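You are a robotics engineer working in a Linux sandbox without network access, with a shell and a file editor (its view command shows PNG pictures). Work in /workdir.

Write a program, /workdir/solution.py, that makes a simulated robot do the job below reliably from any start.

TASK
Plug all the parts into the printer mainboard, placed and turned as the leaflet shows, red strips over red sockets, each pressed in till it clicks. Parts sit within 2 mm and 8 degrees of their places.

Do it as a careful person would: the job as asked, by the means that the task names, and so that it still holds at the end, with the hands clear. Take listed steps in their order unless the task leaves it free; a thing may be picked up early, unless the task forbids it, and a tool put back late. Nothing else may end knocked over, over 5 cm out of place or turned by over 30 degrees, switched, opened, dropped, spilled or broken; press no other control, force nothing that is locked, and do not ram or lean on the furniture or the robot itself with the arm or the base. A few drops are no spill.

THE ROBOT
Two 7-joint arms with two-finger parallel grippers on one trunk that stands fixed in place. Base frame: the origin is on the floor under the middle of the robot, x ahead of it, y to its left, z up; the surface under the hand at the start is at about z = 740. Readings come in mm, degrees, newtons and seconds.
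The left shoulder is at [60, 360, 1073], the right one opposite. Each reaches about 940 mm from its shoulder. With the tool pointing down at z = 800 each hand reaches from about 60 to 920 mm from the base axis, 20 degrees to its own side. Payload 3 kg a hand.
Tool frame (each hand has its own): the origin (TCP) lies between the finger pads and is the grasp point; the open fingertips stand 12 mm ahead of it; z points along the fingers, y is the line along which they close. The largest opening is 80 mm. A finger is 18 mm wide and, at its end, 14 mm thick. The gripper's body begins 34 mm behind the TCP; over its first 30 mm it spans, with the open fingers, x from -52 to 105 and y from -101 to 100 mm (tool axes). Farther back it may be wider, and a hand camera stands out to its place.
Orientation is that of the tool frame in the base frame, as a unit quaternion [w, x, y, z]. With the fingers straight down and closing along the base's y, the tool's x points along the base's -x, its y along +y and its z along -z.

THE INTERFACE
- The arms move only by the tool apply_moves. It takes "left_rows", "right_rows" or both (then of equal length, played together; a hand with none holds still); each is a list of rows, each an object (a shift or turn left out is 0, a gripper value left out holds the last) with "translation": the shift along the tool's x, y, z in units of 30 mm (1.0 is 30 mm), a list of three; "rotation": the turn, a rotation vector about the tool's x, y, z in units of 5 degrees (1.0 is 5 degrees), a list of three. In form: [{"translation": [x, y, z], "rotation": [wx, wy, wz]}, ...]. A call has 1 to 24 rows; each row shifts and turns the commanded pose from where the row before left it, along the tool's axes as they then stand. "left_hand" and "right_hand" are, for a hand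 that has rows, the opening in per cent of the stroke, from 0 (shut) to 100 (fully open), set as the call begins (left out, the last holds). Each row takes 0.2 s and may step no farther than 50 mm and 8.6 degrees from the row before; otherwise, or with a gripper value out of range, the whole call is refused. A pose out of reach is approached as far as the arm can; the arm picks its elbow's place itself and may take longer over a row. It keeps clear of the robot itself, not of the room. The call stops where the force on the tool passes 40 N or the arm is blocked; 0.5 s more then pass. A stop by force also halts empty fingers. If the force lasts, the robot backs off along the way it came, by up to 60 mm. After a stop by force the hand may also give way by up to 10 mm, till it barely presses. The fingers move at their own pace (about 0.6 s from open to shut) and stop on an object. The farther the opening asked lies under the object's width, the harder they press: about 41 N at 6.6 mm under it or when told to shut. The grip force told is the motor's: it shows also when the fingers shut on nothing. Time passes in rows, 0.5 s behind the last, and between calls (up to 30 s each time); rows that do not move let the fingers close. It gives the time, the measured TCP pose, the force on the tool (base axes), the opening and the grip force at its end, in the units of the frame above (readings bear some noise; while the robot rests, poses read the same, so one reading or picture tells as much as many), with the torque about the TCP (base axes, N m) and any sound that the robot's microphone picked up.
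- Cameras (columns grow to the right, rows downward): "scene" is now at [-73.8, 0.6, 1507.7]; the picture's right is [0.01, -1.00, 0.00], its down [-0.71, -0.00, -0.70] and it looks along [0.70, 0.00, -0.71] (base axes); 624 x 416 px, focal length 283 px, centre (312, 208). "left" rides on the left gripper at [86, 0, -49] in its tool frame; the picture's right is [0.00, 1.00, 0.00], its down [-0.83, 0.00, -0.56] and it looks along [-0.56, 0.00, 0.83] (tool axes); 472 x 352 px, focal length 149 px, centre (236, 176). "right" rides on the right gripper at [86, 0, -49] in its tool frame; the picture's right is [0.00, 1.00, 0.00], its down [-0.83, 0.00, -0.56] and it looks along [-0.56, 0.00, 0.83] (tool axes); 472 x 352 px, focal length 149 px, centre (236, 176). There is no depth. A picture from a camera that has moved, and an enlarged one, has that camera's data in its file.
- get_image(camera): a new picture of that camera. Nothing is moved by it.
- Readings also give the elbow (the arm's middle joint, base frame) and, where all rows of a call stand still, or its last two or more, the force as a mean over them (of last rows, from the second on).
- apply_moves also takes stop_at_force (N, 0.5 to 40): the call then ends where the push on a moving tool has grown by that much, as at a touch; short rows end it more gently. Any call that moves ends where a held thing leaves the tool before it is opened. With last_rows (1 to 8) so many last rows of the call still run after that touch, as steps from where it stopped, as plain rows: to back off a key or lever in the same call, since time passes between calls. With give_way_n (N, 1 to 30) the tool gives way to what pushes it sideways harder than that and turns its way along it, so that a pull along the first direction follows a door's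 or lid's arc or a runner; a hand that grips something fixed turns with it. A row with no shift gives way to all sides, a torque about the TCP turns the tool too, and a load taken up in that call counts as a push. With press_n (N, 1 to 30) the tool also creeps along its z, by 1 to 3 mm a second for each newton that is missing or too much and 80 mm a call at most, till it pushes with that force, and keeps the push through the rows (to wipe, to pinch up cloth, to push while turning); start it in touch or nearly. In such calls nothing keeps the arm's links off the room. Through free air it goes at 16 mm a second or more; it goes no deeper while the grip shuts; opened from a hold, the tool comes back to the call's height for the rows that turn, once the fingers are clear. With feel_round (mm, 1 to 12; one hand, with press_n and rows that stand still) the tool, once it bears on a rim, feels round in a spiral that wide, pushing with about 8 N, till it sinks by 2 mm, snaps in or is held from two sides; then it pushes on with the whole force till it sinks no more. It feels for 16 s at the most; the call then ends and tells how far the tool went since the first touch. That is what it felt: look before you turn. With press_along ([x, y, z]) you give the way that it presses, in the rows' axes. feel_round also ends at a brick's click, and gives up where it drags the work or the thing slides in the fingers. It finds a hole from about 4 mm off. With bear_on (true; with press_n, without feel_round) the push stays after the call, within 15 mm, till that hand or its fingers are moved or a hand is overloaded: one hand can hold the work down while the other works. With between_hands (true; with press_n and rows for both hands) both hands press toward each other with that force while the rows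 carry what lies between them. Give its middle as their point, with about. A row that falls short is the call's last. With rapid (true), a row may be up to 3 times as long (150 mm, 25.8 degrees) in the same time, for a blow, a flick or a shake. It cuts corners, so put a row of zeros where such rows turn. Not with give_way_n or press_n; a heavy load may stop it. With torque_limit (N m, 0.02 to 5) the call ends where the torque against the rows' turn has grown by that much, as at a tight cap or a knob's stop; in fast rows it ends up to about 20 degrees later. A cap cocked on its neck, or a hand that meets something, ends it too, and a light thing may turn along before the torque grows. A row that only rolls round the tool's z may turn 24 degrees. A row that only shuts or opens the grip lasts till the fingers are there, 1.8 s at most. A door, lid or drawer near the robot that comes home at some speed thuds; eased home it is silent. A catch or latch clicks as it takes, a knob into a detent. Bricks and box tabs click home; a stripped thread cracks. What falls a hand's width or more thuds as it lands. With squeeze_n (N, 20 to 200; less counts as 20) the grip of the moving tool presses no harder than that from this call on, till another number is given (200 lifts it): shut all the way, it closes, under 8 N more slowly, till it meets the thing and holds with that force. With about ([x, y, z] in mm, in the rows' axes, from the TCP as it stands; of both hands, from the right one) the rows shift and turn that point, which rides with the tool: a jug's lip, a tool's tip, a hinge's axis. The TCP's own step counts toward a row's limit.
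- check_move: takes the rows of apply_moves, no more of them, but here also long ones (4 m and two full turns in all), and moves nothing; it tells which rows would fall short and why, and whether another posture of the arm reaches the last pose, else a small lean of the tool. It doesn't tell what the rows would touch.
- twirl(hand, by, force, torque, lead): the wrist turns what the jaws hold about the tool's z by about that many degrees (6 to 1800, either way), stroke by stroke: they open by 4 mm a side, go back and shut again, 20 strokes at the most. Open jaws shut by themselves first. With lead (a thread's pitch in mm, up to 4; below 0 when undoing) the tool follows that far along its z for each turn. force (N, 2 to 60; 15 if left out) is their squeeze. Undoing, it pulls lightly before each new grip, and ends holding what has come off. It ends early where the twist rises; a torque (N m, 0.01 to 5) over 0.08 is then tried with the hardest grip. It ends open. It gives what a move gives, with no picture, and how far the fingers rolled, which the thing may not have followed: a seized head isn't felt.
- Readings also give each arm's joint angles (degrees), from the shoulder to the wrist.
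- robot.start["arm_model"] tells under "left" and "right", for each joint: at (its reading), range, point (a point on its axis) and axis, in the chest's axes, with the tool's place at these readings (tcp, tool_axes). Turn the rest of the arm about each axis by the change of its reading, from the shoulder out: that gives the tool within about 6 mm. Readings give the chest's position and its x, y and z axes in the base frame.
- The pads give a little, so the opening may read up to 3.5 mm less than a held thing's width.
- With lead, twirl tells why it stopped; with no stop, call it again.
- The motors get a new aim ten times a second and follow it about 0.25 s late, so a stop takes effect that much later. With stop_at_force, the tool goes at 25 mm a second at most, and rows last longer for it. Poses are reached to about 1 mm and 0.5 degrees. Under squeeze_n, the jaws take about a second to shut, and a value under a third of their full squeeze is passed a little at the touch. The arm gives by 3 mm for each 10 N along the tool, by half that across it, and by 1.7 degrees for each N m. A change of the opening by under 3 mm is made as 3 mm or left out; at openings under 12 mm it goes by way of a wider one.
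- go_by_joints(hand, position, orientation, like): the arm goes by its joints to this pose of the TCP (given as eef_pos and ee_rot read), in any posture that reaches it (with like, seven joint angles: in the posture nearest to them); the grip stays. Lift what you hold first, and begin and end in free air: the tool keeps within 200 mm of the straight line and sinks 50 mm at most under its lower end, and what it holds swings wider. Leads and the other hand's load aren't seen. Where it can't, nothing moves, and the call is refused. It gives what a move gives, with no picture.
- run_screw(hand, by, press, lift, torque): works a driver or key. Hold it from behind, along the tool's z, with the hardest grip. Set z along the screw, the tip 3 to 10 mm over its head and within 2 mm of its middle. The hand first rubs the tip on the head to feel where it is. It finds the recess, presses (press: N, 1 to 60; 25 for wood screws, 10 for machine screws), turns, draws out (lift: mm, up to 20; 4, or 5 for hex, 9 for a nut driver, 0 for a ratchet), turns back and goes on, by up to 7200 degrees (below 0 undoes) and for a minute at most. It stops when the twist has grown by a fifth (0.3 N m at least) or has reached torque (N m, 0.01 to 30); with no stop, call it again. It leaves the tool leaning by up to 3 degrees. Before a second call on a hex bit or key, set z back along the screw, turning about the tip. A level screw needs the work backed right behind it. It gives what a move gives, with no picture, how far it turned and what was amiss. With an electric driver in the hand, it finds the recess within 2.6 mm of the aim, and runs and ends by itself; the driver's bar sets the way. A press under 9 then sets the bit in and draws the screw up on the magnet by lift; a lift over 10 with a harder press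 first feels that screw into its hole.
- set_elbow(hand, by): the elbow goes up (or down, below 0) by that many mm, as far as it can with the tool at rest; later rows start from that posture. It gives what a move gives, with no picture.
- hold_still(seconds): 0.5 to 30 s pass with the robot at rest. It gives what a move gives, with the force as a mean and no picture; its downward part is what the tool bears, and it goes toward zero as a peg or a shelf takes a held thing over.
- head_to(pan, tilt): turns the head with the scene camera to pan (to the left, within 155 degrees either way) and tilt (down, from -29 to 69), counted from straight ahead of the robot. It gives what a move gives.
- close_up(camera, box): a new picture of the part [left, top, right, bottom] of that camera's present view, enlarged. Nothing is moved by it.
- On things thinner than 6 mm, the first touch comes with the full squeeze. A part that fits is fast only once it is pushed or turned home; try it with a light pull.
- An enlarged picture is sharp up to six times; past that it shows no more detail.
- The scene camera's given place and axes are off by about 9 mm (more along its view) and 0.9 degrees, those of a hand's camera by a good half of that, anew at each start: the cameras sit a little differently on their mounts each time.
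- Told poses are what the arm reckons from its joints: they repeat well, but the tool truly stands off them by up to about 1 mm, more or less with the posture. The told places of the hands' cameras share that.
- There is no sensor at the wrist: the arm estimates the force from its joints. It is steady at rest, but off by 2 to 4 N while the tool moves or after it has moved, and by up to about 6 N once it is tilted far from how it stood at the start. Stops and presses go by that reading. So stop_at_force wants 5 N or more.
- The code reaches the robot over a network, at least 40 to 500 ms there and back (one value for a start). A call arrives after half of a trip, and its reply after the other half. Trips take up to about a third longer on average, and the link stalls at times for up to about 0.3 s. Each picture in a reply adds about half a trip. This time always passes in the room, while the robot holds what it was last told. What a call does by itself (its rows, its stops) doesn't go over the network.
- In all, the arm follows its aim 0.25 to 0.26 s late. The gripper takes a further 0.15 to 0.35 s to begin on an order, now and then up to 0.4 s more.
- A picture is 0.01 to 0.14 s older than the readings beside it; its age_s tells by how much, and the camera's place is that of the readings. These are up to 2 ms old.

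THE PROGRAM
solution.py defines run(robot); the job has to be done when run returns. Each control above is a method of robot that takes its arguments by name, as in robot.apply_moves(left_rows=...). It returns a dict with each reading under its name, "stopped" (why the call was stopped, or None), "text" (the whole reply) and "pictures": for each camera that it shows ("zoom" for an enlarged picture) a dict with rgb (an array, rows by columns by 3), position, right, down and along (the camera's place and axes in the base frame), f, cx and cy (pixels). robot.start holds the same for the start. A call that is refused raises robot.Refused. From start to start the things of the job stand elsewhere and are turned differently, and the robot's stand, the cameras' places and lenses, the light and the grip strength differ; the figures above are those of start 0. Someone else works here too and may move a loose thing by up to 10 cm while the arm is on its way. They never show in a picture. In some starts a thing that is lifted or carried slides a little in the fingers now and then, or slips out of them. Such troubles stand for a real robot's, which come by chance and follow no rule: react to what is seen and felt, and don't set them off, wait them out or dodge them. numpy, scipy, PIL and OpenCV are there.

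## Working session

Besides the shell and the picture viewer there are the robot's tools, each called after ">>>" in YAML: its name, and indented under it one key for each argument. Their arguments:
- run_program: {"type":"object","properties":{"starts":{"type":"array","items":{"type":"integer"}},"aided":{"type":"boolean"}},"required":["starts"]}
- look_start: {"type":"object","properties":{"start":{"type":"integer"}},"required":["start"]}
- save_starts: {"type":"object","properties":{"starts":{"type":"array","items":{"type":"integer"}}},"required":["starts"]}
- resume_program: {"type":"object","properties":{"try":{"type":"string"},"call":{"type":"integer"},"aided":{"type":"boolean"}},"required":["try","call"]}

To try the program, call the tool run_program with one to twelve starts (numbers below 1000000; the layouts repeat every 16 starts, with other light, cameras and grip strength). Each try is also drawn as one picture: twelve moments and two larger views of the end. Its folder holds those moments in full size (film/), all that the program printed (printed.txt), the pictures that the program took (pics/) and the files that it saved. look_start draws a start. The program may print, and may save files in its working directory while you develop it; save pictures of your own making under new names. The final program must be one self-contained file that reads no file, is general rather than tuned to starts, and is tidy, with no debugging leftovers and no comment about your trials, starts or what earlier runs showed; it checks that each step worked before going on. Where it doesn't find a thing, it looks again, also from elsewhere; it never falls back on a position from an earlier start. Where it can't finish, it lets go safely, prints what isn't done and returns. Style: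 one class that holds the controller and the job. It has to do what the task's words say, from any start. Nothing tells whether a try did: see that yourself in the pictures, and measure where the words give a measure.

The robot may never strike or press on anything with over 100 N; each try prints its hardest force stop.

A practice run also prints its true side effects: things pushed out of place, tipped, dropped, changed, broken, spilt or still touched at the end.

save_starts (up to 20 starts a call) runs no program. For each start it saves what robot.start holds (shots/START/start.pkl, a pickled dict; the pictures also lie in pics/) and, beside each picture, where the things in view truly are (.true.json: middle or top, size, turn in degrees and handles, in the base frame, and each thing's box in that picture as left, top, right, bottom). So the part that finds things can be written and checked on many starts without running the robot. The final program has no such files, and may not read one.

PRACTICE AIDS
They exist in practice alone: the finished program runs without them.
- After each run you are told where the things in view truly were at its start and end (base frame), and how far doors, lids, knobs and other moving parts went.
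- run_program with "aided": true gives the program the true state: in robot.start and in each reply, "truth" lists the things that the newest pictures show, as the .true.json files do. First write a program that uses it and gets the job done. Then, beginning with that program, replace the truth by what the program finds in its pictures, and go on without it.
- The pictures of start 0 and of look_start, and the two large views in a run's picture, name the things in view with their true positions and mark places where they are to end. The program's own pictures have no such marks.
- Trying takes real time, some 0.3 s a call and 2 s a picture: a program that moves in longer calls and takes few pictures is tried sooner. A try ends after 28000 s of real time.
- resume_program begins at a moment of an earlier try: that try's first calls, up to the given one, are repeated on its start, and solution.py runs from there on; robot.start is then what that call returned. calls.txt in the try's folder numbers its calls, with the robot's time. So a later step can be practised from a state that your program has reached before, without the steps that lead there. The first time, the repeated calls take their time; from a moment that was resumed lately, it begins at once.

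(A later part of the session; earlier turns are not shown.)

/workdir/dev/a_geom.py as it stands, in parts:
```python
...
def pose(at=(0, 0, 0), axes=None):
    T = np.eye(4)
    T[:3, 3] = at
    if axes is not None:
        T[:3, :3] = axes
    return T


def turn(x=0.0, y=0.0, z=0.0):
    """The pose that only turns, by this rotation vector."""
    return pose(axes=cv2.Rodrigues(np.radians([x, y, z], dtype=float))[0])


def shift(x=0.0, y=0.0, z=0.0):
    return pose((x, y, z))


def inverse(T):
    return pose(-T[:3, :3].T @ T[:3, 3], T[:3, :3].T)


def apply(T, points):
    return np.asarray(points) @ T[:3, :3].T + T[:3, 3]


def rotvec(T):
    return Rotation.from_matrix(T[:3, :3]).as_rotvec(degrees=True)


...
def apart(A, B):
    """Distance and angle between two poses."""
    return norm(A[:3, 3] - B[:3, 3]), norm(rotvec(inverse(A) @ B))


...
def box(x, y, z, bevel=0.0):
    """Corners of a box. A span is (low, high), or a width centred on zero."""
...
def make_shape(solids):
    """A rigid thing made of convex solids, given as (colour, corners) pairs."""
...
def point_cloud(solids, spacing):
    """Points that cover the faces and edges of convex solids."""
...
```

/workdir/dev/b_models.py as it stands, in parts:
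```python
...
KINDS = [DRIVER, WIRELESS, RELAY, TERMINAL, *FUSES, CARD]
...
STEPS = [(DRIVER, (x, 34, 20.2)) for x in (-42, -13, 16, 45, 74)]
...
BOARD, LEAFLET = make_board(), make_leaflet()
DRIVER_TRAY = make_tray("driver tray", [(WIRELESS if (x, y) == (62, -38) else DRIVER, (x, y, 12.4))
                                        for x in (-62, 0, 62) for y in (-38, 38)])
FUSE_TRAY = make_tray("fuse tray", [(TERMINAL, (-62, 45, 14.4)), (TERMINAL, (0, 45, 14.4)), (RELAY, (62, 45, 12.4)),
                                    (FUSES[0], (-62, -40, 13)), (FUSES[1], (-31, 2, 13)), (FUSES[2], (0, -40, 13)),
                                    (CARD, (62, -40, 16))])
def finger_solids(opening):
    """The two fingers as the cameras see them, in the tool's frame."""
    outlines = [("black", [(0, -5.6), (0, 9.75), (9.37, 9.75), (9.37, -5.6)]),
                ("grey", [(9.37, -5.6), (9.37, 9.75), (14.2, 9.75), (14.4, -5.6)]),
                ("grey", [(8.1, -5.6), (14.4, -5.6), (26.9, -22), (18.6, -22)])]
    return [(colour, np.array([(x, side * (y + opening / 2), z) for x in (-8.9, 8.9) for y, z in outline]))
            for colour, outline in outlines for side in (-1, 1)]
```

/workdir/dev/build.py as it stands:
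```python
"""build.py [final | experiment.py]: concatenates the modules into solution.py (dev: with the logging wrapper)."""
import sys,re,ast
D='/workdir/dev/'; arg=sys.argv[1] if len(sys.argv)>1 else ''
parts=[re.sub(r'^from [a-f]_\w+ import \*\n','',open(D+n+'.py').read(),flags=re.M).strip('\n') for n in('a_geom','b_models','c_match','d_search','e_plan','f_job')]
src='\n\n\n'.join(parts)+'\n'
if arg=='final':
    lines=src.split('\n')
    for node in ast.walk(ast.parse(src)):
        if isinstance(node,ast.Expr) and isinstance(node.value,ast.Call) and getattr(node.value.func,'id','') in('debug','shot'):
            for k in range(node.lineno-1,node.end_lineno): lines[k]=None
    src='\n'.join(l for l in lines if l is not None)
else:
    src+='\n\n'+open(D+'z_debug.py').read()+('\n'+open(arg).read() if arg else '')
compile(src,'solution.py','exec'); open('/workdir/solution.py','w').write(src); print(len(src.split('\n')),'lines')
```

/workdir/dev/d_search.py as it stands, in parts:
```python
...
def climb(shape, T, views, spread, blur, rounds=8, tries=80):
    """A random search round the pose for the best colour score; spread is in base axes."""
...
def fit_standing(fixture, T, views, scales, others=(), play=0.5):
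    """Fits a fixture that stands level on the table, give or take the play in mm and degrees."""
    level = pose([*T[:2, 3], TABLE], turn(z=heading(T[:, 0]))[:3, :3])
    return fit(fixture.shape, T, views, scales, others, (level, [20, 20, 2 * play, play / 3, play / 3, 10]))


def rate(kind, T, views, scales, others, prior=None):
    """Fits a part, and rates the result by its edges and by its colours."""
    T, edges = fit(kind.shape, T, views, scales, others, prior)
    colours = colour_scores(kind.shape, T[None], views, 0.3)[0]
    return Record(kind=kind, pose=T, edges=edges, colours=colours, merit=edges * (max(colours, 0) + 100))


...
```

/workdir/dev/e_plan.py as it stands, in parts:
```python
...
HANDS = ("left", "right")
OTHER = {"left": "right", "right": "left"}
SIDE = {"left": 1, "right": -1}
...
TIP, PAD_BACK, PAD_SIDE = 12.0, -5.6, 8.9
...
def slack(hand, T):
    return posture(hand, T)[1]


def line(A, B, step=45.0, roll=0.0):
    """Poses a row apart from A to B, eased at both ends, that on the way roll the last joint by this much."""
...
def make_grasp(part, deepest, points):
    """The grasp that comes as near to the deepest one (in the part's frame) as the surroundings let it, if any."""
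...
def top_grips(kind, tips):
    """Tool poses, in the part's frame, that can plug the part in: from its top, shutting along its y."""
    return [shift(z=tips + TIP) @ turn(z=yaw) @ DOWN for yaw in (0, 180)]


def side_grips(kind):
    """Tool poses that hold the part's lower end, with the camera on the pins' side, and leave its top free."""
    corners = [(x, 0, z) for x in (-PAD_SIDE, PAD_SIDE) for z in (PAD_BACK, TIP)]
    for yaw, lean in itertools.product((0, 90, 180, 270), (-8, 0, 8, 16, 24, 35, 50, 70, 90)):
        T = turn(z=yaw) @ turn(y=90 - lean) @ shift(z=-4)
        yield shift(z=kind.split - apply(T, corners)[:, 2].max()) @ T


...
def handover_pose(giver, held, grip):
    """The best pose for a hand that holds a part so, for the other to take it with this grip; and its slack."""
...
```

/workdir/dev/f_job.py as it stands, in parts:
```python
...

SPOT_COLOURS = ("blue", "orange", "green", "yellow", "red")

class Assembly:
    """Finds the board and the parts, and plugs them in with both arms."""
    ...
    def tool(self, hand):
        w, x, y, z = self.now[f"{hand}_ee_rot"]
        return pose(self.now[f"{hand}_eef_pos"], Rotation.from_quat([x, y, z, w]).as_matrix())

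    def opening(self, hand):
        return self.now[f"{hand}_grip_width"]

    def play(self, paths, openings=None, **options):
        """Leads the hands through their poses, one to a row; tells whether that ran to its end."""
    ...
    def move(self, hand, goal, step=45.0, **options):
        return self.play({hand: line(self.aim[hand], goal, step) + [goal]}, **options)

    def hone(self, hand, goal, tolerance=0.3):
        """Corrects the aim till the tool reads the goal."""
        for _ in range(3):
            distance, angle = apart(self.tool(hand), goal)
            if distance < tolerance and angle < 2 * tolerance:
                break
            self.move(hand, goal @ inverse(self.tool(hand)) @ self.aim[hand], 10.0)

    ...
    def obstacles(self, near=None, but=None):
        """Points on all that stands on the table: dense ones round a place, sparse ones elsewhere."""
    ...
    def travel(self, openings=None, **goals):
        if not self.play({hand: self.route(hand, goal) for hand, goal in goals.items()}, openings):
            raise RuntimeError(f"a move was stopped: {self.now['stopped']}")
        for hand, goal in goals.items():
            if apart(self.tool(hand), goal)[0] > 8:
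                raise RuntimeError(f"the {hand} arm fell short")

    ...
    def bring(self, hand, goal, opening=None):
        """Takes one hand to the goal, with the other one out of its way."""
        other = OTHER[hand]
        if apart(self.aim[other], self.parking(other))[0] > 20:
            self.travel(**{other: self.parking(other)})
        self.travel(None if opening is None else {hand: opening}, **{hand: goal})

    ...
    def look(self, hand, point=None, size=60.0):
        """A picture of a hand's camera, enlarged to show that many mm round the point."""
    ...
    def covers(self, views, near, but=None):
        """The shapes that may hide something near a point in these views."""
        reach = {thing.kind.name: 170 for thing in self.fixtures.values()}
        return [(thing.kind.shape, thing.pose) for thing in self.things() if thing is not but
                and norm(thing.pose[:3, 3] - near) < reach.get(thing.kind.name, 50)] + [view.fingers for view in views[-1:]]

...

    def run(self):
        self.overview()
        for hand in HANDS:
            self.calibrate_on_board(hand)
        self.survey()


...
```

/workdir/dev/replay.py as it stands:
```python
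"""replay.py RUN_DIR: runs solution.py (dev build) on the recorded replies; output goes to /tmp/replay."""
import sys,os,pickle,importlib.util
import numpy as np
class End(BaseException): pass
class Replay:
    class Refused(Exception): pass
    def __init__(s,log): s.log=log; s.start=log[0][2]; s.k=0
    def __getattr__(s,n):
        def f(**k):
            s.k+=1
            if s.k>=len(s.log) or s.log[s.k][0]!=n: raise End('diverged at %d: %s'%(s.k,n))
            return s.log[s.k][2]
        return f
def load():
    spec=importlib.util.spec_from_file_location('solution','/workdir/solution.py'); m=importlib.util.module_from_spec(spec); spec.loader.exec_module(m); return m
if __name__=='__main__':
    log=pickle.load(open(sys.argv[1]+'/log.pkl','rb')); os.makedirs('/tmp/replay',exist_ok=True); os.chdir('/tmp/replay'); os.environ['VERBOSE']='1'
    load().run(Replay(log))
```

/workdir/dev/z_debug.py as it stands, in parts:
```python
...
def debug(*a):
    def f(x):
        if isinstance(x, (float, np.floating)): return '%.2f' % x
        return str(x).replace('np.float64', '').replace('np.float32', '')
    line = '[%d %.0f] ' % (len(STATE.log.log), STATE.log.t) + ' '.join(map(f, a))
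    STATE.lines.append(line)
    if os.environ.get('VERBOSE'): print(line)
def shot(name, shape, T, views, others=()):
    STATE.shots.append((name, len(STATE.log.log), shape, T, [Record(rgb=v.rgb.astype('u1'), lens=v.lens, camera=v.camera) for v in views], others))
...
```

View /workdir/runs/009_start1/shots0.png

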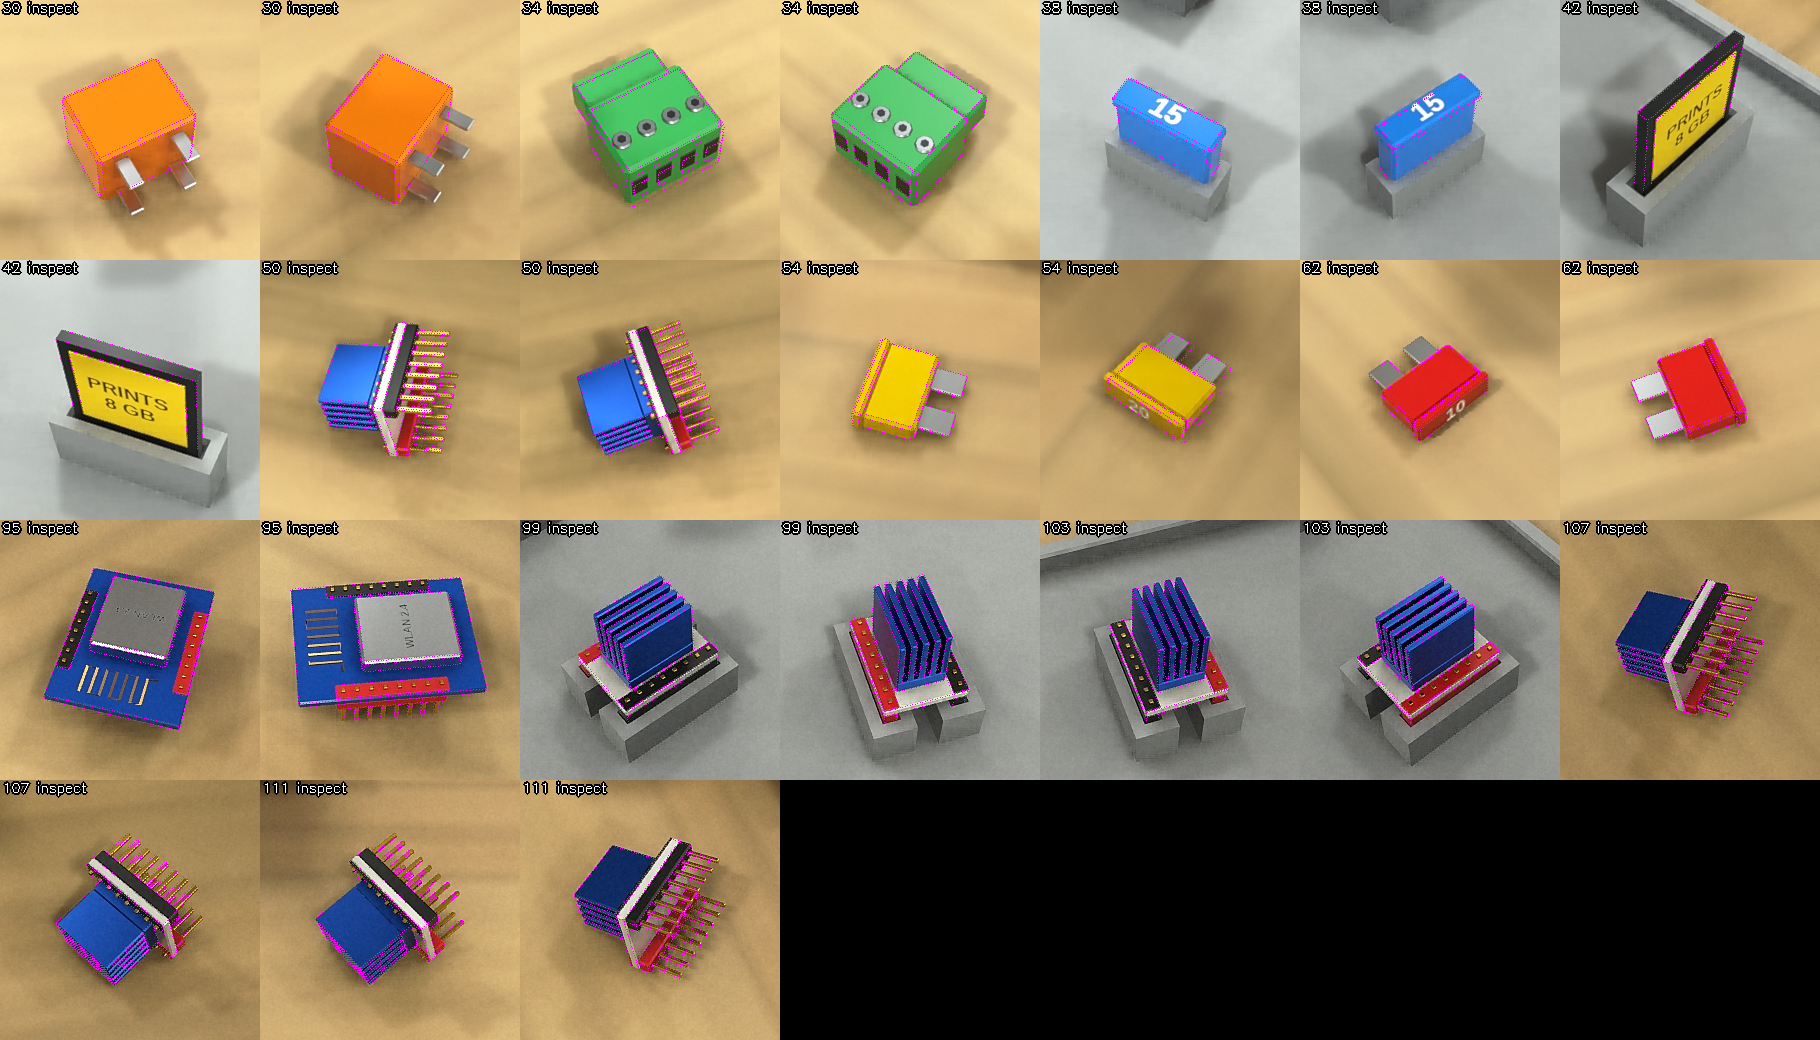

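```bash
cd /workdir && python3 - <<'E'
s=open('dev/f_job.py').read()
new='''    # ------------------------------------------------------------ planning

    def reach(self, hand, T):
        """The arm's slack at a grasp and on its way in; a hand doesn't go far over to the other's side."""
        return min(slack(hand, T), slack(hand, T @ shift(z=-HOVER)), 260 + SIDE[hand] * T[1, 3])

    def seat(self, step, way=0):
        return self.fixtures[BOARD.name].pose @ shift(*STEPS[step][1]) @ turn(z=way)

    def best_seat(self, hand, kind, grip, steps):
        """Which of the steps a hand with this grip does best, which way round, and with how much slack."""
        options = [(min(self.reach(hand, self.seat(step, way) @ grip), 20), -step, way)
                   for step in steps for way in ((0, 180) if kind.two_way else (0,))]
        spare, step, way = max(options)
        return spare, -step, way

    def ways_to_plug(self, part, steps, points):
        """The ways to get a part from where it lies into the board, with one hand or passed to the other."""
        kind, plans = part.kind, []
        tops = top_grips(kind, kind.tips)
        for grip, direct in [(grip, True) for grip in tops] + [(grip, False) for grip in side_grips(kind)]:
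            T = part.pose @ grip
            hands = [hand for hand in HANDS if T[2, 2] < -0.72 and self.reach(hand, T) > -10]
            grasp = make_grasp(part, grip, points) if hands else None
            if grasp is None:
                continue
            T, held = part.pose @ grasp.tool, inverse(grasp.tool)
            for hand, top in itertools.product(hands, [None] if direct else tops):
                spare, step, way = self.best_seat(hand if direct else OTHER[hand], kind, grasp.tool if direct else top, steps)
                spare = min(spare, self.reach(hand, T))
                if spare > 0 and not direct:
                    spare = min(spare, handover_pose(hand, held, top)[1])
                if spare > 0:
                    merit = grasp.merit + 5 * direct + min(spare, 15) / 10 + 8 * (-T[2, 2] - 1)
                    plans.append(Record(part=part, hand=hand, grasp=grasp, top=top, step=step, way=way, merit=merit))
        return plans

    # ------------------------------------------------------------ handling

    def approach(self, hand, goal):
        """The last of the way to a grasp, slowly and by feel; gives how far short it had to stop."""
        near = goal @ shift(z=-min(apart(self.aim[hand], goal)[0], 22))
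        self.move(hand, near, 20.0)
        self.hone(hand, near)
        goal = goal @ inverse(self.tool(hand)) @ self.aim[hand]
        last = goal @ shift(z=-4)
        if self.play({hand: line(self.aim[hand], last, 4.0) + line(last, goal, 1.3) + [goal]}, stop_at_force=7):
            return 0.0
        debug("touch", self.now["stopped"], (inverse(goal) @ self.tool(hand))[:3, 3])
        return -(inverse(goal) @ self.tool(hand))[2, 3]

    def look_again(self, hand, part, spread):
        """Fits a part anew from where the hand stands; tells whether it is still about where it was."""
        middle = apply(part.pose, part.kind.middle)
        view = self.look(hand, middle, 50.0)
        others = self.covers([view], middle, part) + [
            (make_shape(finger_solids(self.opening(h))), part.pose @ inverse(held.pose))
            for h, held in self.held.items() if held and h != hand]
        T = climb(part.kind.shape, part.pose, [view], [spread] * 3 + [0] * 3, 0.4)[0]
        found = max((rate(part.kind, guess, [view], (3, 2, 2, 1, 1), others, (part.pose, [spread] * 3 + [1] * 3))
                     for guess in (part.pose, T)), key=lambda entry: entry.merit)
        debug("again", part.kind.name, found.edges, found.colours, (inverse(part.pose) @ found.pose)[:3, 3], rotvec(inverse(part.pose) @ found.pose))
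        shot("again", part.kind.shape, found.pose, [view], others)
        part.pose = found.pose
        return found.edges > 0.35

    def look_in_hand(self, hand):
        """Fits the held part anew; gives the picture that was taken."""
        held = self.held[hand]
        kind = held.kind
        view = self.look(hand, apply(self.tool(hand) @ held.pose, kind.middle), 50.0)
        T = view.tool @ held.pose
        found = rate(kind, T, [view], (4, 3, 2, 2, 1, 1), [view.fingers], (T, [3] * 3 + [4] * 3))
        debug("in hand", hand, kind.name, found.edges, found.colours, self.opening(hand), (inverse(T) @ found.pose)[:3, 3], rotvec(inverse(T) @ found.pose))
        shot("in hand", kind.shape, found.pose, [view], [view.fingers])
        held.pose = inverse(view.tool) @ found.pose
        return view

    def pick(self, hand, part, grasp):
        self.bring(hand, part.pose @ grasp.tool @ shift(z=-HOVER), grasp.opening)
        if not self.look_again(hand, part, 1.5):
            raise RuntimeError(f"the {part.kind.name} isn't where it was")
        self.approach(hand, part.pose @ grasp.tool)
        self.grip(hand, 0)
        debug("gripped", self.opening(hand), grasp.width, self.now[f"{hand}_grasp_force"], self.now[f"{hand}_wrist_force"])
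        self.held[hand] = Record(kind=part.kind, pose=inverse(self.tool(hand)) @ part.pose)
        self.loose = [other for other in self.loose if other is not part]
        clear = self.aim[hand] @ shift(z=-15)
        self.play({hand: line(self.aim[hand], clear, 6.0) + line(clear, clear @ shift(z=15 - HOVER), 20.0) + [clear @ shift(z=15 - HOVER)]})
        self.look_in_hand(hand)

    def pass_on(self, giver, top):
        """The other hand takes the part by its top."""
        taker, held = OTHER[giver], self.held[giver]
        T = handover_pose(giver, held.pose, top)[0]
        self.travel(**{giver: T})
        self.look_in_hand(giver)
        part = Record(kind=held.kind, pose=self.tool(giver) @ held.pose)
        half = self.opening(giver) / 2
        fingers = point_cloud([("", box(18.8, (half, half + 14.4), (-25, TIP)) * [1, side, 1]) for side in (-1, 1)], 1.0)
        grasp = make_grasp(part, top, apply(self.tool(giver), fingers))
        if grasp is None:
            raise RuntimeError(f"the {held.kind.name} sits too deep in the fingers to be passed on")
        debug("pass", grasp.opening, grasp.short, grasp.merit)
        self.travel({taker: grasp.opening}, **{taker: part.pose @ grasp.tool @ shift(z=-HOVER)})
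        if not self.look_again(taker, part, 1.5):
            raise RuntimeError(f"the {held.kind.name} isn't seen in the {giver} hand")
        self.approach(taker, part.pose @ grasp.tool)
        self.grip(taker, 0)
        debug("taken", self.opening(taker), grasp.width, self.now[f"{taker}_wrist_force"], self.now[f"{giver}_wrist_force"])
        self.grip(giver, 2 * half + 10)
        self.held = {giver: None, taker: Record(kind=held.kind, pose=inverse(self.tool(taker)) @ part.pose)}
        self.play({hand: line(self.aim[hand], self.aim[hand] @ shift(z=-40), 15.0) for hand in HANDS})

    def plug(self, hand, step, way):
        held, board = self.held[hand], self.fixtures[BOARD.name]
        kind = held.kind

        def target(height):
            return self.seat(step, way) @ shift(z=height) @ inverse(held.pose)

        self.bring(hand, target(kind.pins + 14))
        for height in (3.0, 2.0):
            near = self.look_in_hand(hand)
            wide = self.look(hand, self.seat(step)[:3, 3], 130.0)
            others = [wide.fingers, (kind.shape, wide.tool @ held.pose)] + [(p.kind.shape, p.pose) for p in self.seated.values()]
            before = board.pose
            board.pose, score = fit_standing(BOARD, board.pose, [near, wide], (3, 2, 2, 1, 1), others, play=1.0)
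            debug("board", score, (inverse(before) @ board.pose)[:3, 3], rotvec(inverse(before) @ board.pose))
            self.move(hand, target(kind.pins + height), 5.0)
            self.hone(hand, target(kind.pins + height), 0.2)
        goal = self.aim[hand]
        for k in range(int(kind.pins + 2 + 14)):
            goal = shift(z=-1) @ goal
            self.play({hand: [goal] * 2})
            off = inverse(self.seat(step, way)) @ self.tool(hand) @ held.pose
            force = self.now[f"{hand}_wrist_force"]
            sound = [l for l in self.now["text"].split("\\n") if "sound" in l or "click" in l or "heard" in l]
            debug(k, off[:3, 3], rotvec(off), force, self.now["stopped"], sound, [k for k in self.now if "sound" in k])
            if self.now["stopped"] or sound or abs(force[2]) > 33:
                break
        self.look_in_hand(hand)
        self.move(hand, self.tool(hand))
        self.grip(hand, max(self.opening(hand) + 7, 12))
        self.held[hand] = None
        self.move(hand, self.aim[hand] @ shift(z=-HOVER), 15.0)
        part = Record(kind=kind, pose=self.seat(step, way))
        self.look_again(hand, part, 1.5)
        self.seated[step] = part

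    def do_step(self, kind):
        steps = [k for k, (own, _) in enumerate(STEPS) if own is kind and k not in self.seated]
        plans = [plan for part in self.loose if part.kind is kind for plan in
                 self.ways_to_plug(part, steps, self.obstacles(apply(part.pose, kind.middle), part))]
        if not plans:
            return debug("no plan", kind.name)
        plan = max(plans, key=lambda plan: plan.merit)
        debug("PLAN", kind.name, plan.part.pose[:3, 3], plan.hand, "direct" if plan.top is None else "pass", plan.step, plan.merit, plan.grasp.opening, plan.grasp.short, plan.grasp.tool[:3, 3], plan.grasp.tool[:3, 2])
        self.pick(plan.hand, plan.part, plan.grasp)
        if plan.top is not None:
            self.pass_on(plan.hand, plan.top)
        self.plug(plan.hand if plan.top is None else OTHER[plan.hand], plan.step, plan.way)

    def run(self):'''
s=s.replace('    def run(self):',new)
s=s.replace('SPOT_COLOURS =','HOVER = 40.0\nSPOT_COLOURS =')
open('dev/f_job.py','w').write(s)
E
cat > dev/mkexp.py <<'E'
"""mkexp.py OUT 'body' RUN...: an experiment that starts from the saved state of a run with the same start."""
import sys,pickle,numpy as np
D={}
for r in sys.argv[3:]:
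    st=pickle.load(open(r+'/state.pkl','rb')); s=pickle.load(open(r+'/log.pkl','rb'))[0][2]
    l=lambda T:np.round(T,5).tolist()
    D[round(s['left_eef_pos'][0])]=dict(mount={h:l(T) for h,T in st['mount'].items()},fixtures=[(n,l(T)) for n,T in st['fixtures']],loose=[(n,l(T)) for n,T in st['loose']])
open(sys.argv[1],'w').write('''SAVED=%r
def experiment(self):
    d=SAVED[min(SAVED,key=lambda k:abs(k-self.now['left_eef_pos'][0]))]; K={k.name:k for k in KINDS+[BOARD,LEAFLET,DRIVER_TRAY,FUSE_TRAY]}
    A=lambda T:pose(np.array(T)[:3,3],Rotation.from_matrix(np.array(T)[:3,:3]).as_matrix())
    self.mount={h:A(T) for h,T in d['mount'].items()}
    self.fixtures={n:Record(kind=K[n],pose=A(T)) for n,T in d['fixtures']}; self.loose=[Record(kind=K[n],pose=A(T)) for n,T in d['loose']]
%s
'''%(D,sys.argv[2]))
E
python3 dev/mkexp.py /tmp/exp.py "    for k in (DRIVER,DRIVER,DRIVER,WIRELESS,TERMINAL,FUSES[0],FUSES[1],CARD): self.do_step(k)" runs/009_start1 runs/009_start12 && python3 dev/build.py /tmp/exp.py && cd /tmp && python3 - <<'E'
import sys,time; sys.path.insert(0,'/workdir/dev')
from replay import *
m=load()
for r in('009_start1','009_start12'):
    log=pickle.load(open(f'/workdir/runs/{r}/log.pkl','rb')); j=m.Assembly(Replay(log)); j.do_step=lambda k:0; m.experiment(j)
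    for p in j.loose:
        t=time.time(); steps=[k for k,(o,_) in enumerate(m.STEPS) if o is p.kind]
        P=j.ways_to_plug(p,steps,j.obstacles(p.pose[:3,3],p)); b=max(P,key=lambda p:p.merit,default=None)
        print(p.kind.name,p.pose[:3,3].round(),len(P),b and (b.hand,b.top is None,round(b.merit,1),round(b.grasp.opening,1),round(b.grasp.short,1),b.grasp.tool[:3,3],b.grasp.tool[:3,2]),round(time.time()-t,2))
E
```

```text
1340 lines
heater relay [762. 359. 739.] 0 None 0.02
terminal block [725. 440. 746.] 5 ('left', False, np.float64(10.5), np.float64(28.4), np.float64(2.8), array([ 0.  ,  6.78, -3.4 ]), array([-0., -1.,  0.])) 0.03
blue fuse [627. 322. 752.] 2 ('left', True, np.float64(15.6), np.float64(13.5), 0, array([ 0.,  0., 14.]), array([ 0.,  0., -1.])) 0.02
memory card [585. 229. 755.] 2 ('left', True, np.float64(15.9), 12.0, 0, array([ 0.  , -0.02, 17.  ]), array([ 0.,  0., -1.])) 0.02
stepper driver [722.  98. 747.] 0 None 0.02
yellow fuse [486. 156. 742.] 6 ('right', False, np.float64(7.6), np.float64(26.7), np.float64(7.0), array([ -0.  , -11.01,  -3.9 ]), array([0., 1., 0.])) 0.03
red fuse [466. 480. 741.] 0 None 0.02
wireless module [ 652. -365.  745.] 0 None 0.01
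stepper driver [ 587. -190.  752.] 2 ('left', True, np.float64(16.5), np.float64(22.0), 0, array([ 0. ,  0. , 17.4]), array([ 0.,  0., -1.])) 0.02
stepper driver [ 663. -190.  751.] 1 ('right', True, np.float64(16.3), np.float64(22.0), 0, array([ 0. ,  0. , 17.4]), array([-0.,  0., -1.])) 0.02
stepper driver [715. -41. 748.] 12 ('right', False, np.float64(10.3), np.float64(28.4), 0, array([ 3.85, -0.  , -7.06]), array([-0.96,  0.  ,  0.28])) 0.05
stepper driver [489. -61. 748.] 13 ('left', False, np.float64(10.3), np.float64(28.4), 0, array([ 3.85, -0.  , -7.06]), array([-0.96,  0.  ,  0.28])) 0.06
blue fuse [677. 421. 752.] 2 ('left', True, np.float64(15.9), np.float64(13.5), 0, array([ 0.,  0., 14.]), array([ 0.,  0., -1.])) 0.01
memory card [635. 327. 755.] 2 ('left', True, np.float64(16.1), 12.0, 0, array([ 0.  , -0.02, 17.  ]), array([ 0.,  0., -1.])) 0.01
terminal block [534. 377. 746.] 0 None 0.02
heater relay [532. 480. 744.] 4 ('left', False, np.float64(7.8), np.float64(23.5), np.float64(11.2), array([ -0.  , -15.01,  -6.04]), array([0.  , 0.99, 0.14])) 0.02
wireless module [560. -64. 746.] 3 ('left', True, np.float64(12.6), np.float64(42.0), 0, array([ 0.,  0., 10.]), array([ 0.,  0., -1.])) 0.01
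stepper driver [637. -90. 751.] 2 ('left', True, np.float64(16.5), np.float64(22.0), 0, array([ 0. ,  0. , 17.4]), array([ 0.,  0., -1.])) 0.02
stepper driver [713. -90. 751.] 1 ('right', True, np.float64(15.6), np.float64(22.0), 0, array([ 0. ,  0. , 17.4]), array([-0.,  0., -1.])) 0.02
stepper driver [ 821. -156.  748.] 6 ('right', False, np.float64(10.3), np.float64(28.4), 0, array([ 3.65, -0.  , -8.21]), array([-0.91,  0.  ,  0.41])) 0.03
stepper driver [877. -84. 748.] 0 None 0.01
stepper driver [495.  13. 748.] 9 ('right', False, np.float64(10.4), np.float64(28.4), 0, array([ 3.65, -0.  , -8.21]), array([-0.91,  0.  ,  0.41])) 0.05
```

```bash
cd /workdir && ls dev runs && wc -l dev/*.py && cat dev/a_geom.py dev/b_models.py
```

```text
dev:
a_geom.py
b_models.py
base.py
build.py
c_match.py
d_search.py
e_plan.py
f_job.py
fitboard.py
fitboard2.py
fitfinger.py
fitleaf.py
fitparts.py
fitrest.py
fittray.py
mkexp.py
mont.py
replay.py
tools.py
z_debug.py

runs:
002_start1
003_start1
004_start1
005_start1
006_start16
006_start18
006_start19
006_start20
006_start21
006_start22
006_start23
006_start24
006_start25
006_start26
006_start27
006_start28
007_start1
008_start1
009_start0
009_start1
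009_start12
009_start5
  124 dev/a_geom.py
  146 dev/b_models.py
   57 dev/base.py
   14 dev/build.py
  184 dev/c_match.py
  228 dev/d_search.py
  148 dev/e_plan.py
  448 dev/f_job.py
   41 dev/fitboard.py
   40 dev/fitboard2.py
   47 dev/fitfinger.py
   13 dev/fitleaf.py
   65 dev/fitparts.py
   31 dev/fitrest.py
   41 dev/fittray.py
   15 dev/mkexp.py
   11 dev/mont.py
   18 dev/replay.py
   70 dev/tools.py
   47 dev/z_debug.py
 1788 total
"""Plugs the loose parts into the printer mainboard in the leaflet's order.

Lengths are in mm and angles in degrees; a pose is a 4x4 matrix.
"""
import itertools
from types import SimpleNamespace as Record

import cv2
import numpy as np
from scipy.ndimage import gaussian_filter1d
from scipy.spatial import ConvexHull
from scipy.spatial.transform import Rotation

# ---------------------------------------------------------------- poses


def pose(at=(0, 0, 0), axes=None):
    T = np.eye(4)
    T[:3, 3] = at
    if axes is not None:
        T[:3, :3] = axes
    return T


def turn(x=0.0, y=0.0, z=0.0):
    """The pose that only turns, by this rotation vector."""
    return pose(axes=cv2.Rodrigues(np.radians([x, y, z], dtype=float))[0])


def shift(x=0.0, y=0.0, z=0.0):
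    return pose((x, y, z))


def inverse(T):
    return pose(-T[:3, :3].T @ T[:3, 3], T[:3, :3].T)


def apply(T, points):
    return np.asarray(points) @ T[:3, :3].T + T[:3, 3]


def rotvec(T):
    return Rotation.from_matrix(T[:3, :3]).as_rotvec(degrees=True)


def norm(v):
    return np.linalg.norm(v, axis=-1)


def unit(v):
    return np.asarray(v) / norm(v)[..., None]


def apart(A, B):
    """Distance and angle between two poses."""
    return norm(A[:3, 3] - B[:3, 3]), norm(rotvec(inverse(A) @ B))


def between(A, B, share):
    """The pose that lies this share of the straight way from A to B."""
    axes = A[:3, :3] @ turn(*share * rotvec(inverse(A) @ B))[:3, :3]
    return pose(A[:3, 3] + share * (B[:3, 3] - A[:3, 3]), axes)


def heading(v):
    return np.degrees(np.arctan2(v[1], v[0]))


def wrap(angle):
    return (angle + 180) % 360 - 180


# ---------------------------------------------------------------- shapes


def box(x, y, z, bevel=0.0):
    """Corners of a box. A span is (low, high), or a width centred on zero."""
    spans = np.array([(-s / 2, s / 2) if np.isscalar(s) else s for s in (x, y, z)], float)
    corners = np.array(list(itertools.product(*spans)))
    if not bevel:
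        return corners
    inward = bevel * np.sign(spans.mean(1) - corners)
    return np.vstack([corners + inward * (1 - np.eye(3)[k]) for k in range(3)])


def make_shape(solids):
    """A rigid thing made of convex solids, given as (colour, corners) pairs."""
    planes, colours, edges, ranges, clouds = [], [], [], [], []
    corner_count = 0
    for colour, corners in solids:
        hull = ConvexHull(corners)
        _, first, face = np.unique(hull.equations.round(4) + 0.0, axis=0, return_index=True, return_inverse=True)
        face = face.ravel() + len(planes)
        for k, (triangle, neighbours) in enumerate(zip(hull.simplices + corner_count, hull.neighbors)):
            edges += [(triangle[i - 1], triangle[i - 2], face[k], face[n])
                      for i, n in enumerate(neighbours) if face[k] < face[n]]
        ranges.append(slice(len(planes), len(planes) + len(first)))
        planes += list(hull.equations[first])
        colours += [colour] * len(first)
        clouds.append(np.asarray(corners, float))
        corner_count += len(corners)
    planes = np.array(planes)
    keys = [f"{colour} {normal.round(1) + 0.0}" for colour, normal in zip(colours, planes[:, :3])]
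    return Record(planes=planes, colours=np.array(colours), edges=np.array(edges), ranges=ranges, clouds=clouds,
                  corners=np.vstack(clouds), starts=np.cumsum([0] + [len(c) for c in clouds[:-1]]),
                  shades=np.unique(keys, return_inverse=True)[1])



def point_cloud(solids, spacing):
    """Points that cover the faces and edges of convex solids."""
    points = []
    for _, corners in solids:
        hull = ConvexHull(corners)
        for a, b in corners[np.unique(np.sort(hull.simplices[:, [0, 1, 1, 2, 2, 0]].reshape(-1, 2)), axis=0)]:
            points.append(np.linspace(a, b, 2 + int(norm(b - a) / spacing)))
        for plane in np.unique(hull.equations.round(4) + 0.0, axis=0):
            axes = np.linalg.svd(plane[None, :3])[2][1:]
            flat = corners @ axes.T
            grid = np.stack(np.meshgrid(*map(np.arange, flat.min(0), flat.max(0), [spacing] * 2)), -1).reshape(-1, 2)
            grid = grid @ axes - plane[3] * plane[:3]
            points.append(grid[(grid @ hull.equations[:, :3].T + hull.equations[:, 3] < 0.05).all(1)])
    points = np.vstack(points)
    return points[np.unique(np.round(points / [spacing, spacing, spacing / 2] / 0.7), axis=0, return_index=True)[1]]
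from a_geom import *
# ---------------------------------------------------------------- the things of the job
# A part's origin is where it rests on its socket, with the pins toward -z. In the board,
# all axes agree: x runs to the right of the leaflet's view from above, y to its top.

TABLE = 740.0


def pin_rows(pitch, top):
    solids = []
    for colour, x in (("red", -pitch / 2), ("black", pitch / 2)):
        solids += [(colour, box(2.2, 20.3, (0, 2.5)) + [x, 0, 0]), (colour, box(2.7, 20.3, (top, 4.4)) + [x, 0, 0])]
        solids += [("gold", box(0.66, 0.66, (-6, 0)) + [x, 2.54 * k - 8.89, 0]) for k in range(8)]
    return solids


def driver_solids():
    fins = [("blue", box(1.0, 14.0, (6.6, 16.5)) + [1.98 * k, 0, 0]) for k in range(-2, 3)]
    return pin_rows(12.7, 4.1) + fins + [("grey", box(15.3, 20.4, (2.5, 4.1))), ("blue", box(8.92, 14.0, (4.1, 6.6)))]


def wireless_solids():
    shield = box(15.3, 18.3, (4.0, 7.15), 0.4) + [0, -4.1, 0]
    return pin_rows(22.86, 4.0) + [("blue", box(26.0, 34.0, (2.5, 4.0))), ("grey", shield)]


def relay_solids():
    pins = [("grey", box(0.67, 2.6, (-5.8, 0)) + [x, y, 0]) for x in (-5, 5) for y in (-5.6, 5.6)]
    return [("orange", box(15.5, 20.05, (0, 15.9), 0.68))] + pins


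def terminal_solids():
    solids = [("green", box(20.42, 13.12, (0, 16.15), 0.8)), ("green", box(18.0, 7.03, (-7.9, 0.6), 0.58))]
    ring = [(1.68 * np.cos(a), y, 10.1 + 1.68 * np.sin(a)) for a in np.radians(range(22, 360, 45)) for y in (-7.3, -6.5)]
    for x in (-7.6, -2.53, 2.53, 7.6):
        solids += [("grey", np.array(ring) + [x, 0, 0]), ("black", box(3.2, 4.8, (16.15, 16.25)) + [x, 0, 0])]
    return solids


def fuse_solids(colour):
    blades = [("grey", box(5.2, 0.55, (-6.45, 0)) + [x, 0, 0]) for x in (-4.7, 4.7)]
    return [(colour, box(18.7, 4.55, (0, 11.0), 0.58)), (colour, box(19.3, 5.5, (10.5, 12.5), 0.46))] + blades


def card_solids():
    return [("black", box(24.05, 2.15, (-12, 20))), ("yellow", box(20.2, (-1.12, -1.07), (0.5, 18.1)))]


def make_kind(name, solids, colour, tips, split, two_way=False):
    """A kind of part. The plugging hand's fingertips come down to the height tips;
    a hand that passes it on holds it below the height split."""
    shape = make_shape(solids)
    low, high = shape.corners.min(0), shape.corners.max(0)
    return Record(name=name, shape=shape, whole=shape, colour=colour, tips=tips, split=split, two_way=two_way,
                  middle=(low + high) / 2, pins=-low[2], top=high[2], cloud=point_cloud(solids, 0.8))


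DRIVER = make_kind("stepper driver", driver_solids(), "blue", 5.4, 4.8)
WIRELESS = make_kind("wireless module", wireless_solids(), "blue", -2.0, -2.0)
RELAY = make_kind("heater relay", relay_solids(), "orange", 3.0, 6.0, two_way=True)
TERMINAL = make_kind("terminal block", terminal_solids(), "green", 3.0, 5.5)
FUSES = [make_kind(f"{colour} fuse", fuse_solids(colour), colour, 2.0, 5.0, two_way=True)
         for colour in ("yellow", "blue", "red")]
CARD = make_kind("memory card", card_solids(), "yellow", 5.0, 6.0)
KINDS = [DRIVER, WIRELESS, RELAY, TERMINAL, *FUSES, CARD]

# The leaflet's steps in their order: which kind of part goes where on the board.
STEPS = [(DRIVER, (x, 34, 20.2)) for x in (-42, -13, 16, 45, 74)]
STEPS += [(WIRELESS, (68, -26, 20.2)), (RELAY, (-2, -6, 19.8)), (TERMINAL, (-75, 34, 21.8)), (TERMINAL, (-75, -2, 21.8))]
STEPS += [(fuse, (x, -40, 20.9)) for fuse, x in zip(FUSES, (-75, -41, -7))] + [(CARD, (30, -44, 24.0))]


def sockets(kind, at, floor, wall, colours):
    """The sockets for a kind of part, each a block with a dark slot in its top."""
    rows, slot = {DRIVER.name: ((-6.35, 6.35), (2.8, 20.5)), WIRELESS.name: ((-11.43, 11.43), (2.8, 20.5)),
                  RELAY.name: ((-5, 5), (2.85, 15.9)), TERMINAL.name: ((0,), (19.85, 8.8)),
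                  CARD.name: ((0,), (25.8, 3.9))}.get(kind.name, ((0,), (16.4, 2.85)))
    solids = []
    for x, colour in zip(rows, colours):
        place = [at[0] + x, at[1], 0]
        solids += [(colour, box(slot[0] + 2 * wall, slot[1] + 2 * wall, (floor, at[2])) + place),
                   (f"black slot in {colour}", box(*slot, (at[2], at[2] + 0.01)) + place)]
    return solids


def walls(length, width, height):
    return [("grey wall", corners + offset) for side in (-1, 1) for corners, offset in (
        (box(3.8, width, (0, height)), [side * (length - 3.8) / 2, 0, 0]),
        (box(length - 7.6, 3.8, (0, height)), [0, side * (width - 3.8) / 2, 0]))]


def make_fixture(name, solids, plain, holders=(), spacing=1.5):
    """A thing that stands on the table; its plain solids have no edges that are worth fitting."""
    return Record(name=name, shape=make_shape(solids), whole=make_shape(solids + plain), holders=holders,
                  cloud=point_cloud([s for s in solids + plain if "slot" not in s[0]], spacing))


def make_board():
    solids = walls(195.7, 125.7, 13.7) + [("black", box(13.9, 13.9, (12, 13.4)) + [30, -8, 0])]
    solids += [("black", box(6.45, 9.05, (12, 13.9)) + [x, -8, 0]) for x in (-49, -38, -27)]
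    for kind, at in STEPS:
        colours = {RELAY.name: ["grey white"] * 2, TERMINAL.name: ["green"], CARD.name: ["grey metal"]}
        if any(kind is fuse for fuse in FUSES):
            solids += sockets(kind, at, 12, 2.0, ["black holder"])
        else:
            solids += sockets(kind, at, 12, 1.22, colours.get(kind.name, ["red", "black"]))
        if kind is DRIVER:
            solids.append(("grey white", box(12.1, 5.1, (12, 17.4)) + [at[0], 52.5, 0]))
    return make_fixture("mainboard", solids, [("board", box(188.1, 118.1, (0, 12)))], STEPS)


def make_tray(name, holders):
    solids = walls(200, 160, 8.7)
    for kind, at in holders:
        solids += sockets(kind, at, 4, 2.6, ["grey holder"] * 2)
    return make_fixture(name, solids, [("grey floor", box(192.4, 152.4, (0, 4)))], holders)


def make_leaflet():
    def sheet(outline, front, back):
        return apply(shift(z=5) @ turn(x=-30), [(u, y, v) for u, v in outline for y in (front, back)])

    paper = [("grey", sheet(itertools.product((-210, 210), (0, 298)), 0, 8))]
    dark = [[(72, 11), (72, 80), (179, 80), (179, 11)], [(-88, 33), (-70, 87), (37, 65), (18, 11)],
            [(-197, 204), (-183, 242), (-105, 226), (-116, 187)]]
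    pale = [[(-200, 28), (-200, 74), (-103, 65), (-118, 10)], [(-70, 100), (-52, 161), (200, 161), (200, 96)],
            [(-100, 195), (-83, 244), (200, 238), (200, 182)]]
    return make_fixture("leaflet", paper + [("dark", sheet(outline, -0.1, 0)) for outline in dark],
                        [("pale", sheet(outline, -0.1, 0)) for outline in pale], spacing=6.0)


BOARD, LEAFLET = make_board(), make_leaflet()
DRIVER_TRAY = make_tray("driver tray", [(WIRELESS if (x, y) == (62, -38) else DRIVER, (x, y, 12.4))
                                        for x in (-62, 0, 62) for y in (-38, 38)])
FUSE_TRAY = make_tray("fuse tray", [(TERMINAL, (-62, 45, 14.4)), (TERMINAL, (0, 45, 14.4)), (RELAY, (62, 45, 12.4)),
                                    (FUSES[0], (-62, -40, 13)), (FUSES[1], (-31, 2, 13)), (FUSES[2], (0, -40, 13)),
                                    (CARD, (62, -40, 16))])


def finger_solids(opening):
    """The two fingers as the cameras see them, in the tool's frame."""
    outlines = [("black", [(0, -5.6), (0, 9.75), (9.37, 9.75), (9.37, -5.6)]),
                ("grey", [(9.37, -5.6), (9.37, 9.75), (14.2, 9.75), (14.4, -5.6)]),
                ("grey", [(8.1, -5.6), (14.4, -5.6), (26.9, -22), (18.6, -22)])]
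    return [(colour, np.array([(x, side * (y + opening / 2), z) for x in (-8.9, 8.9) for y, z in outline]))
            for colour, outline in outlines for side in (-1, 1)]
```

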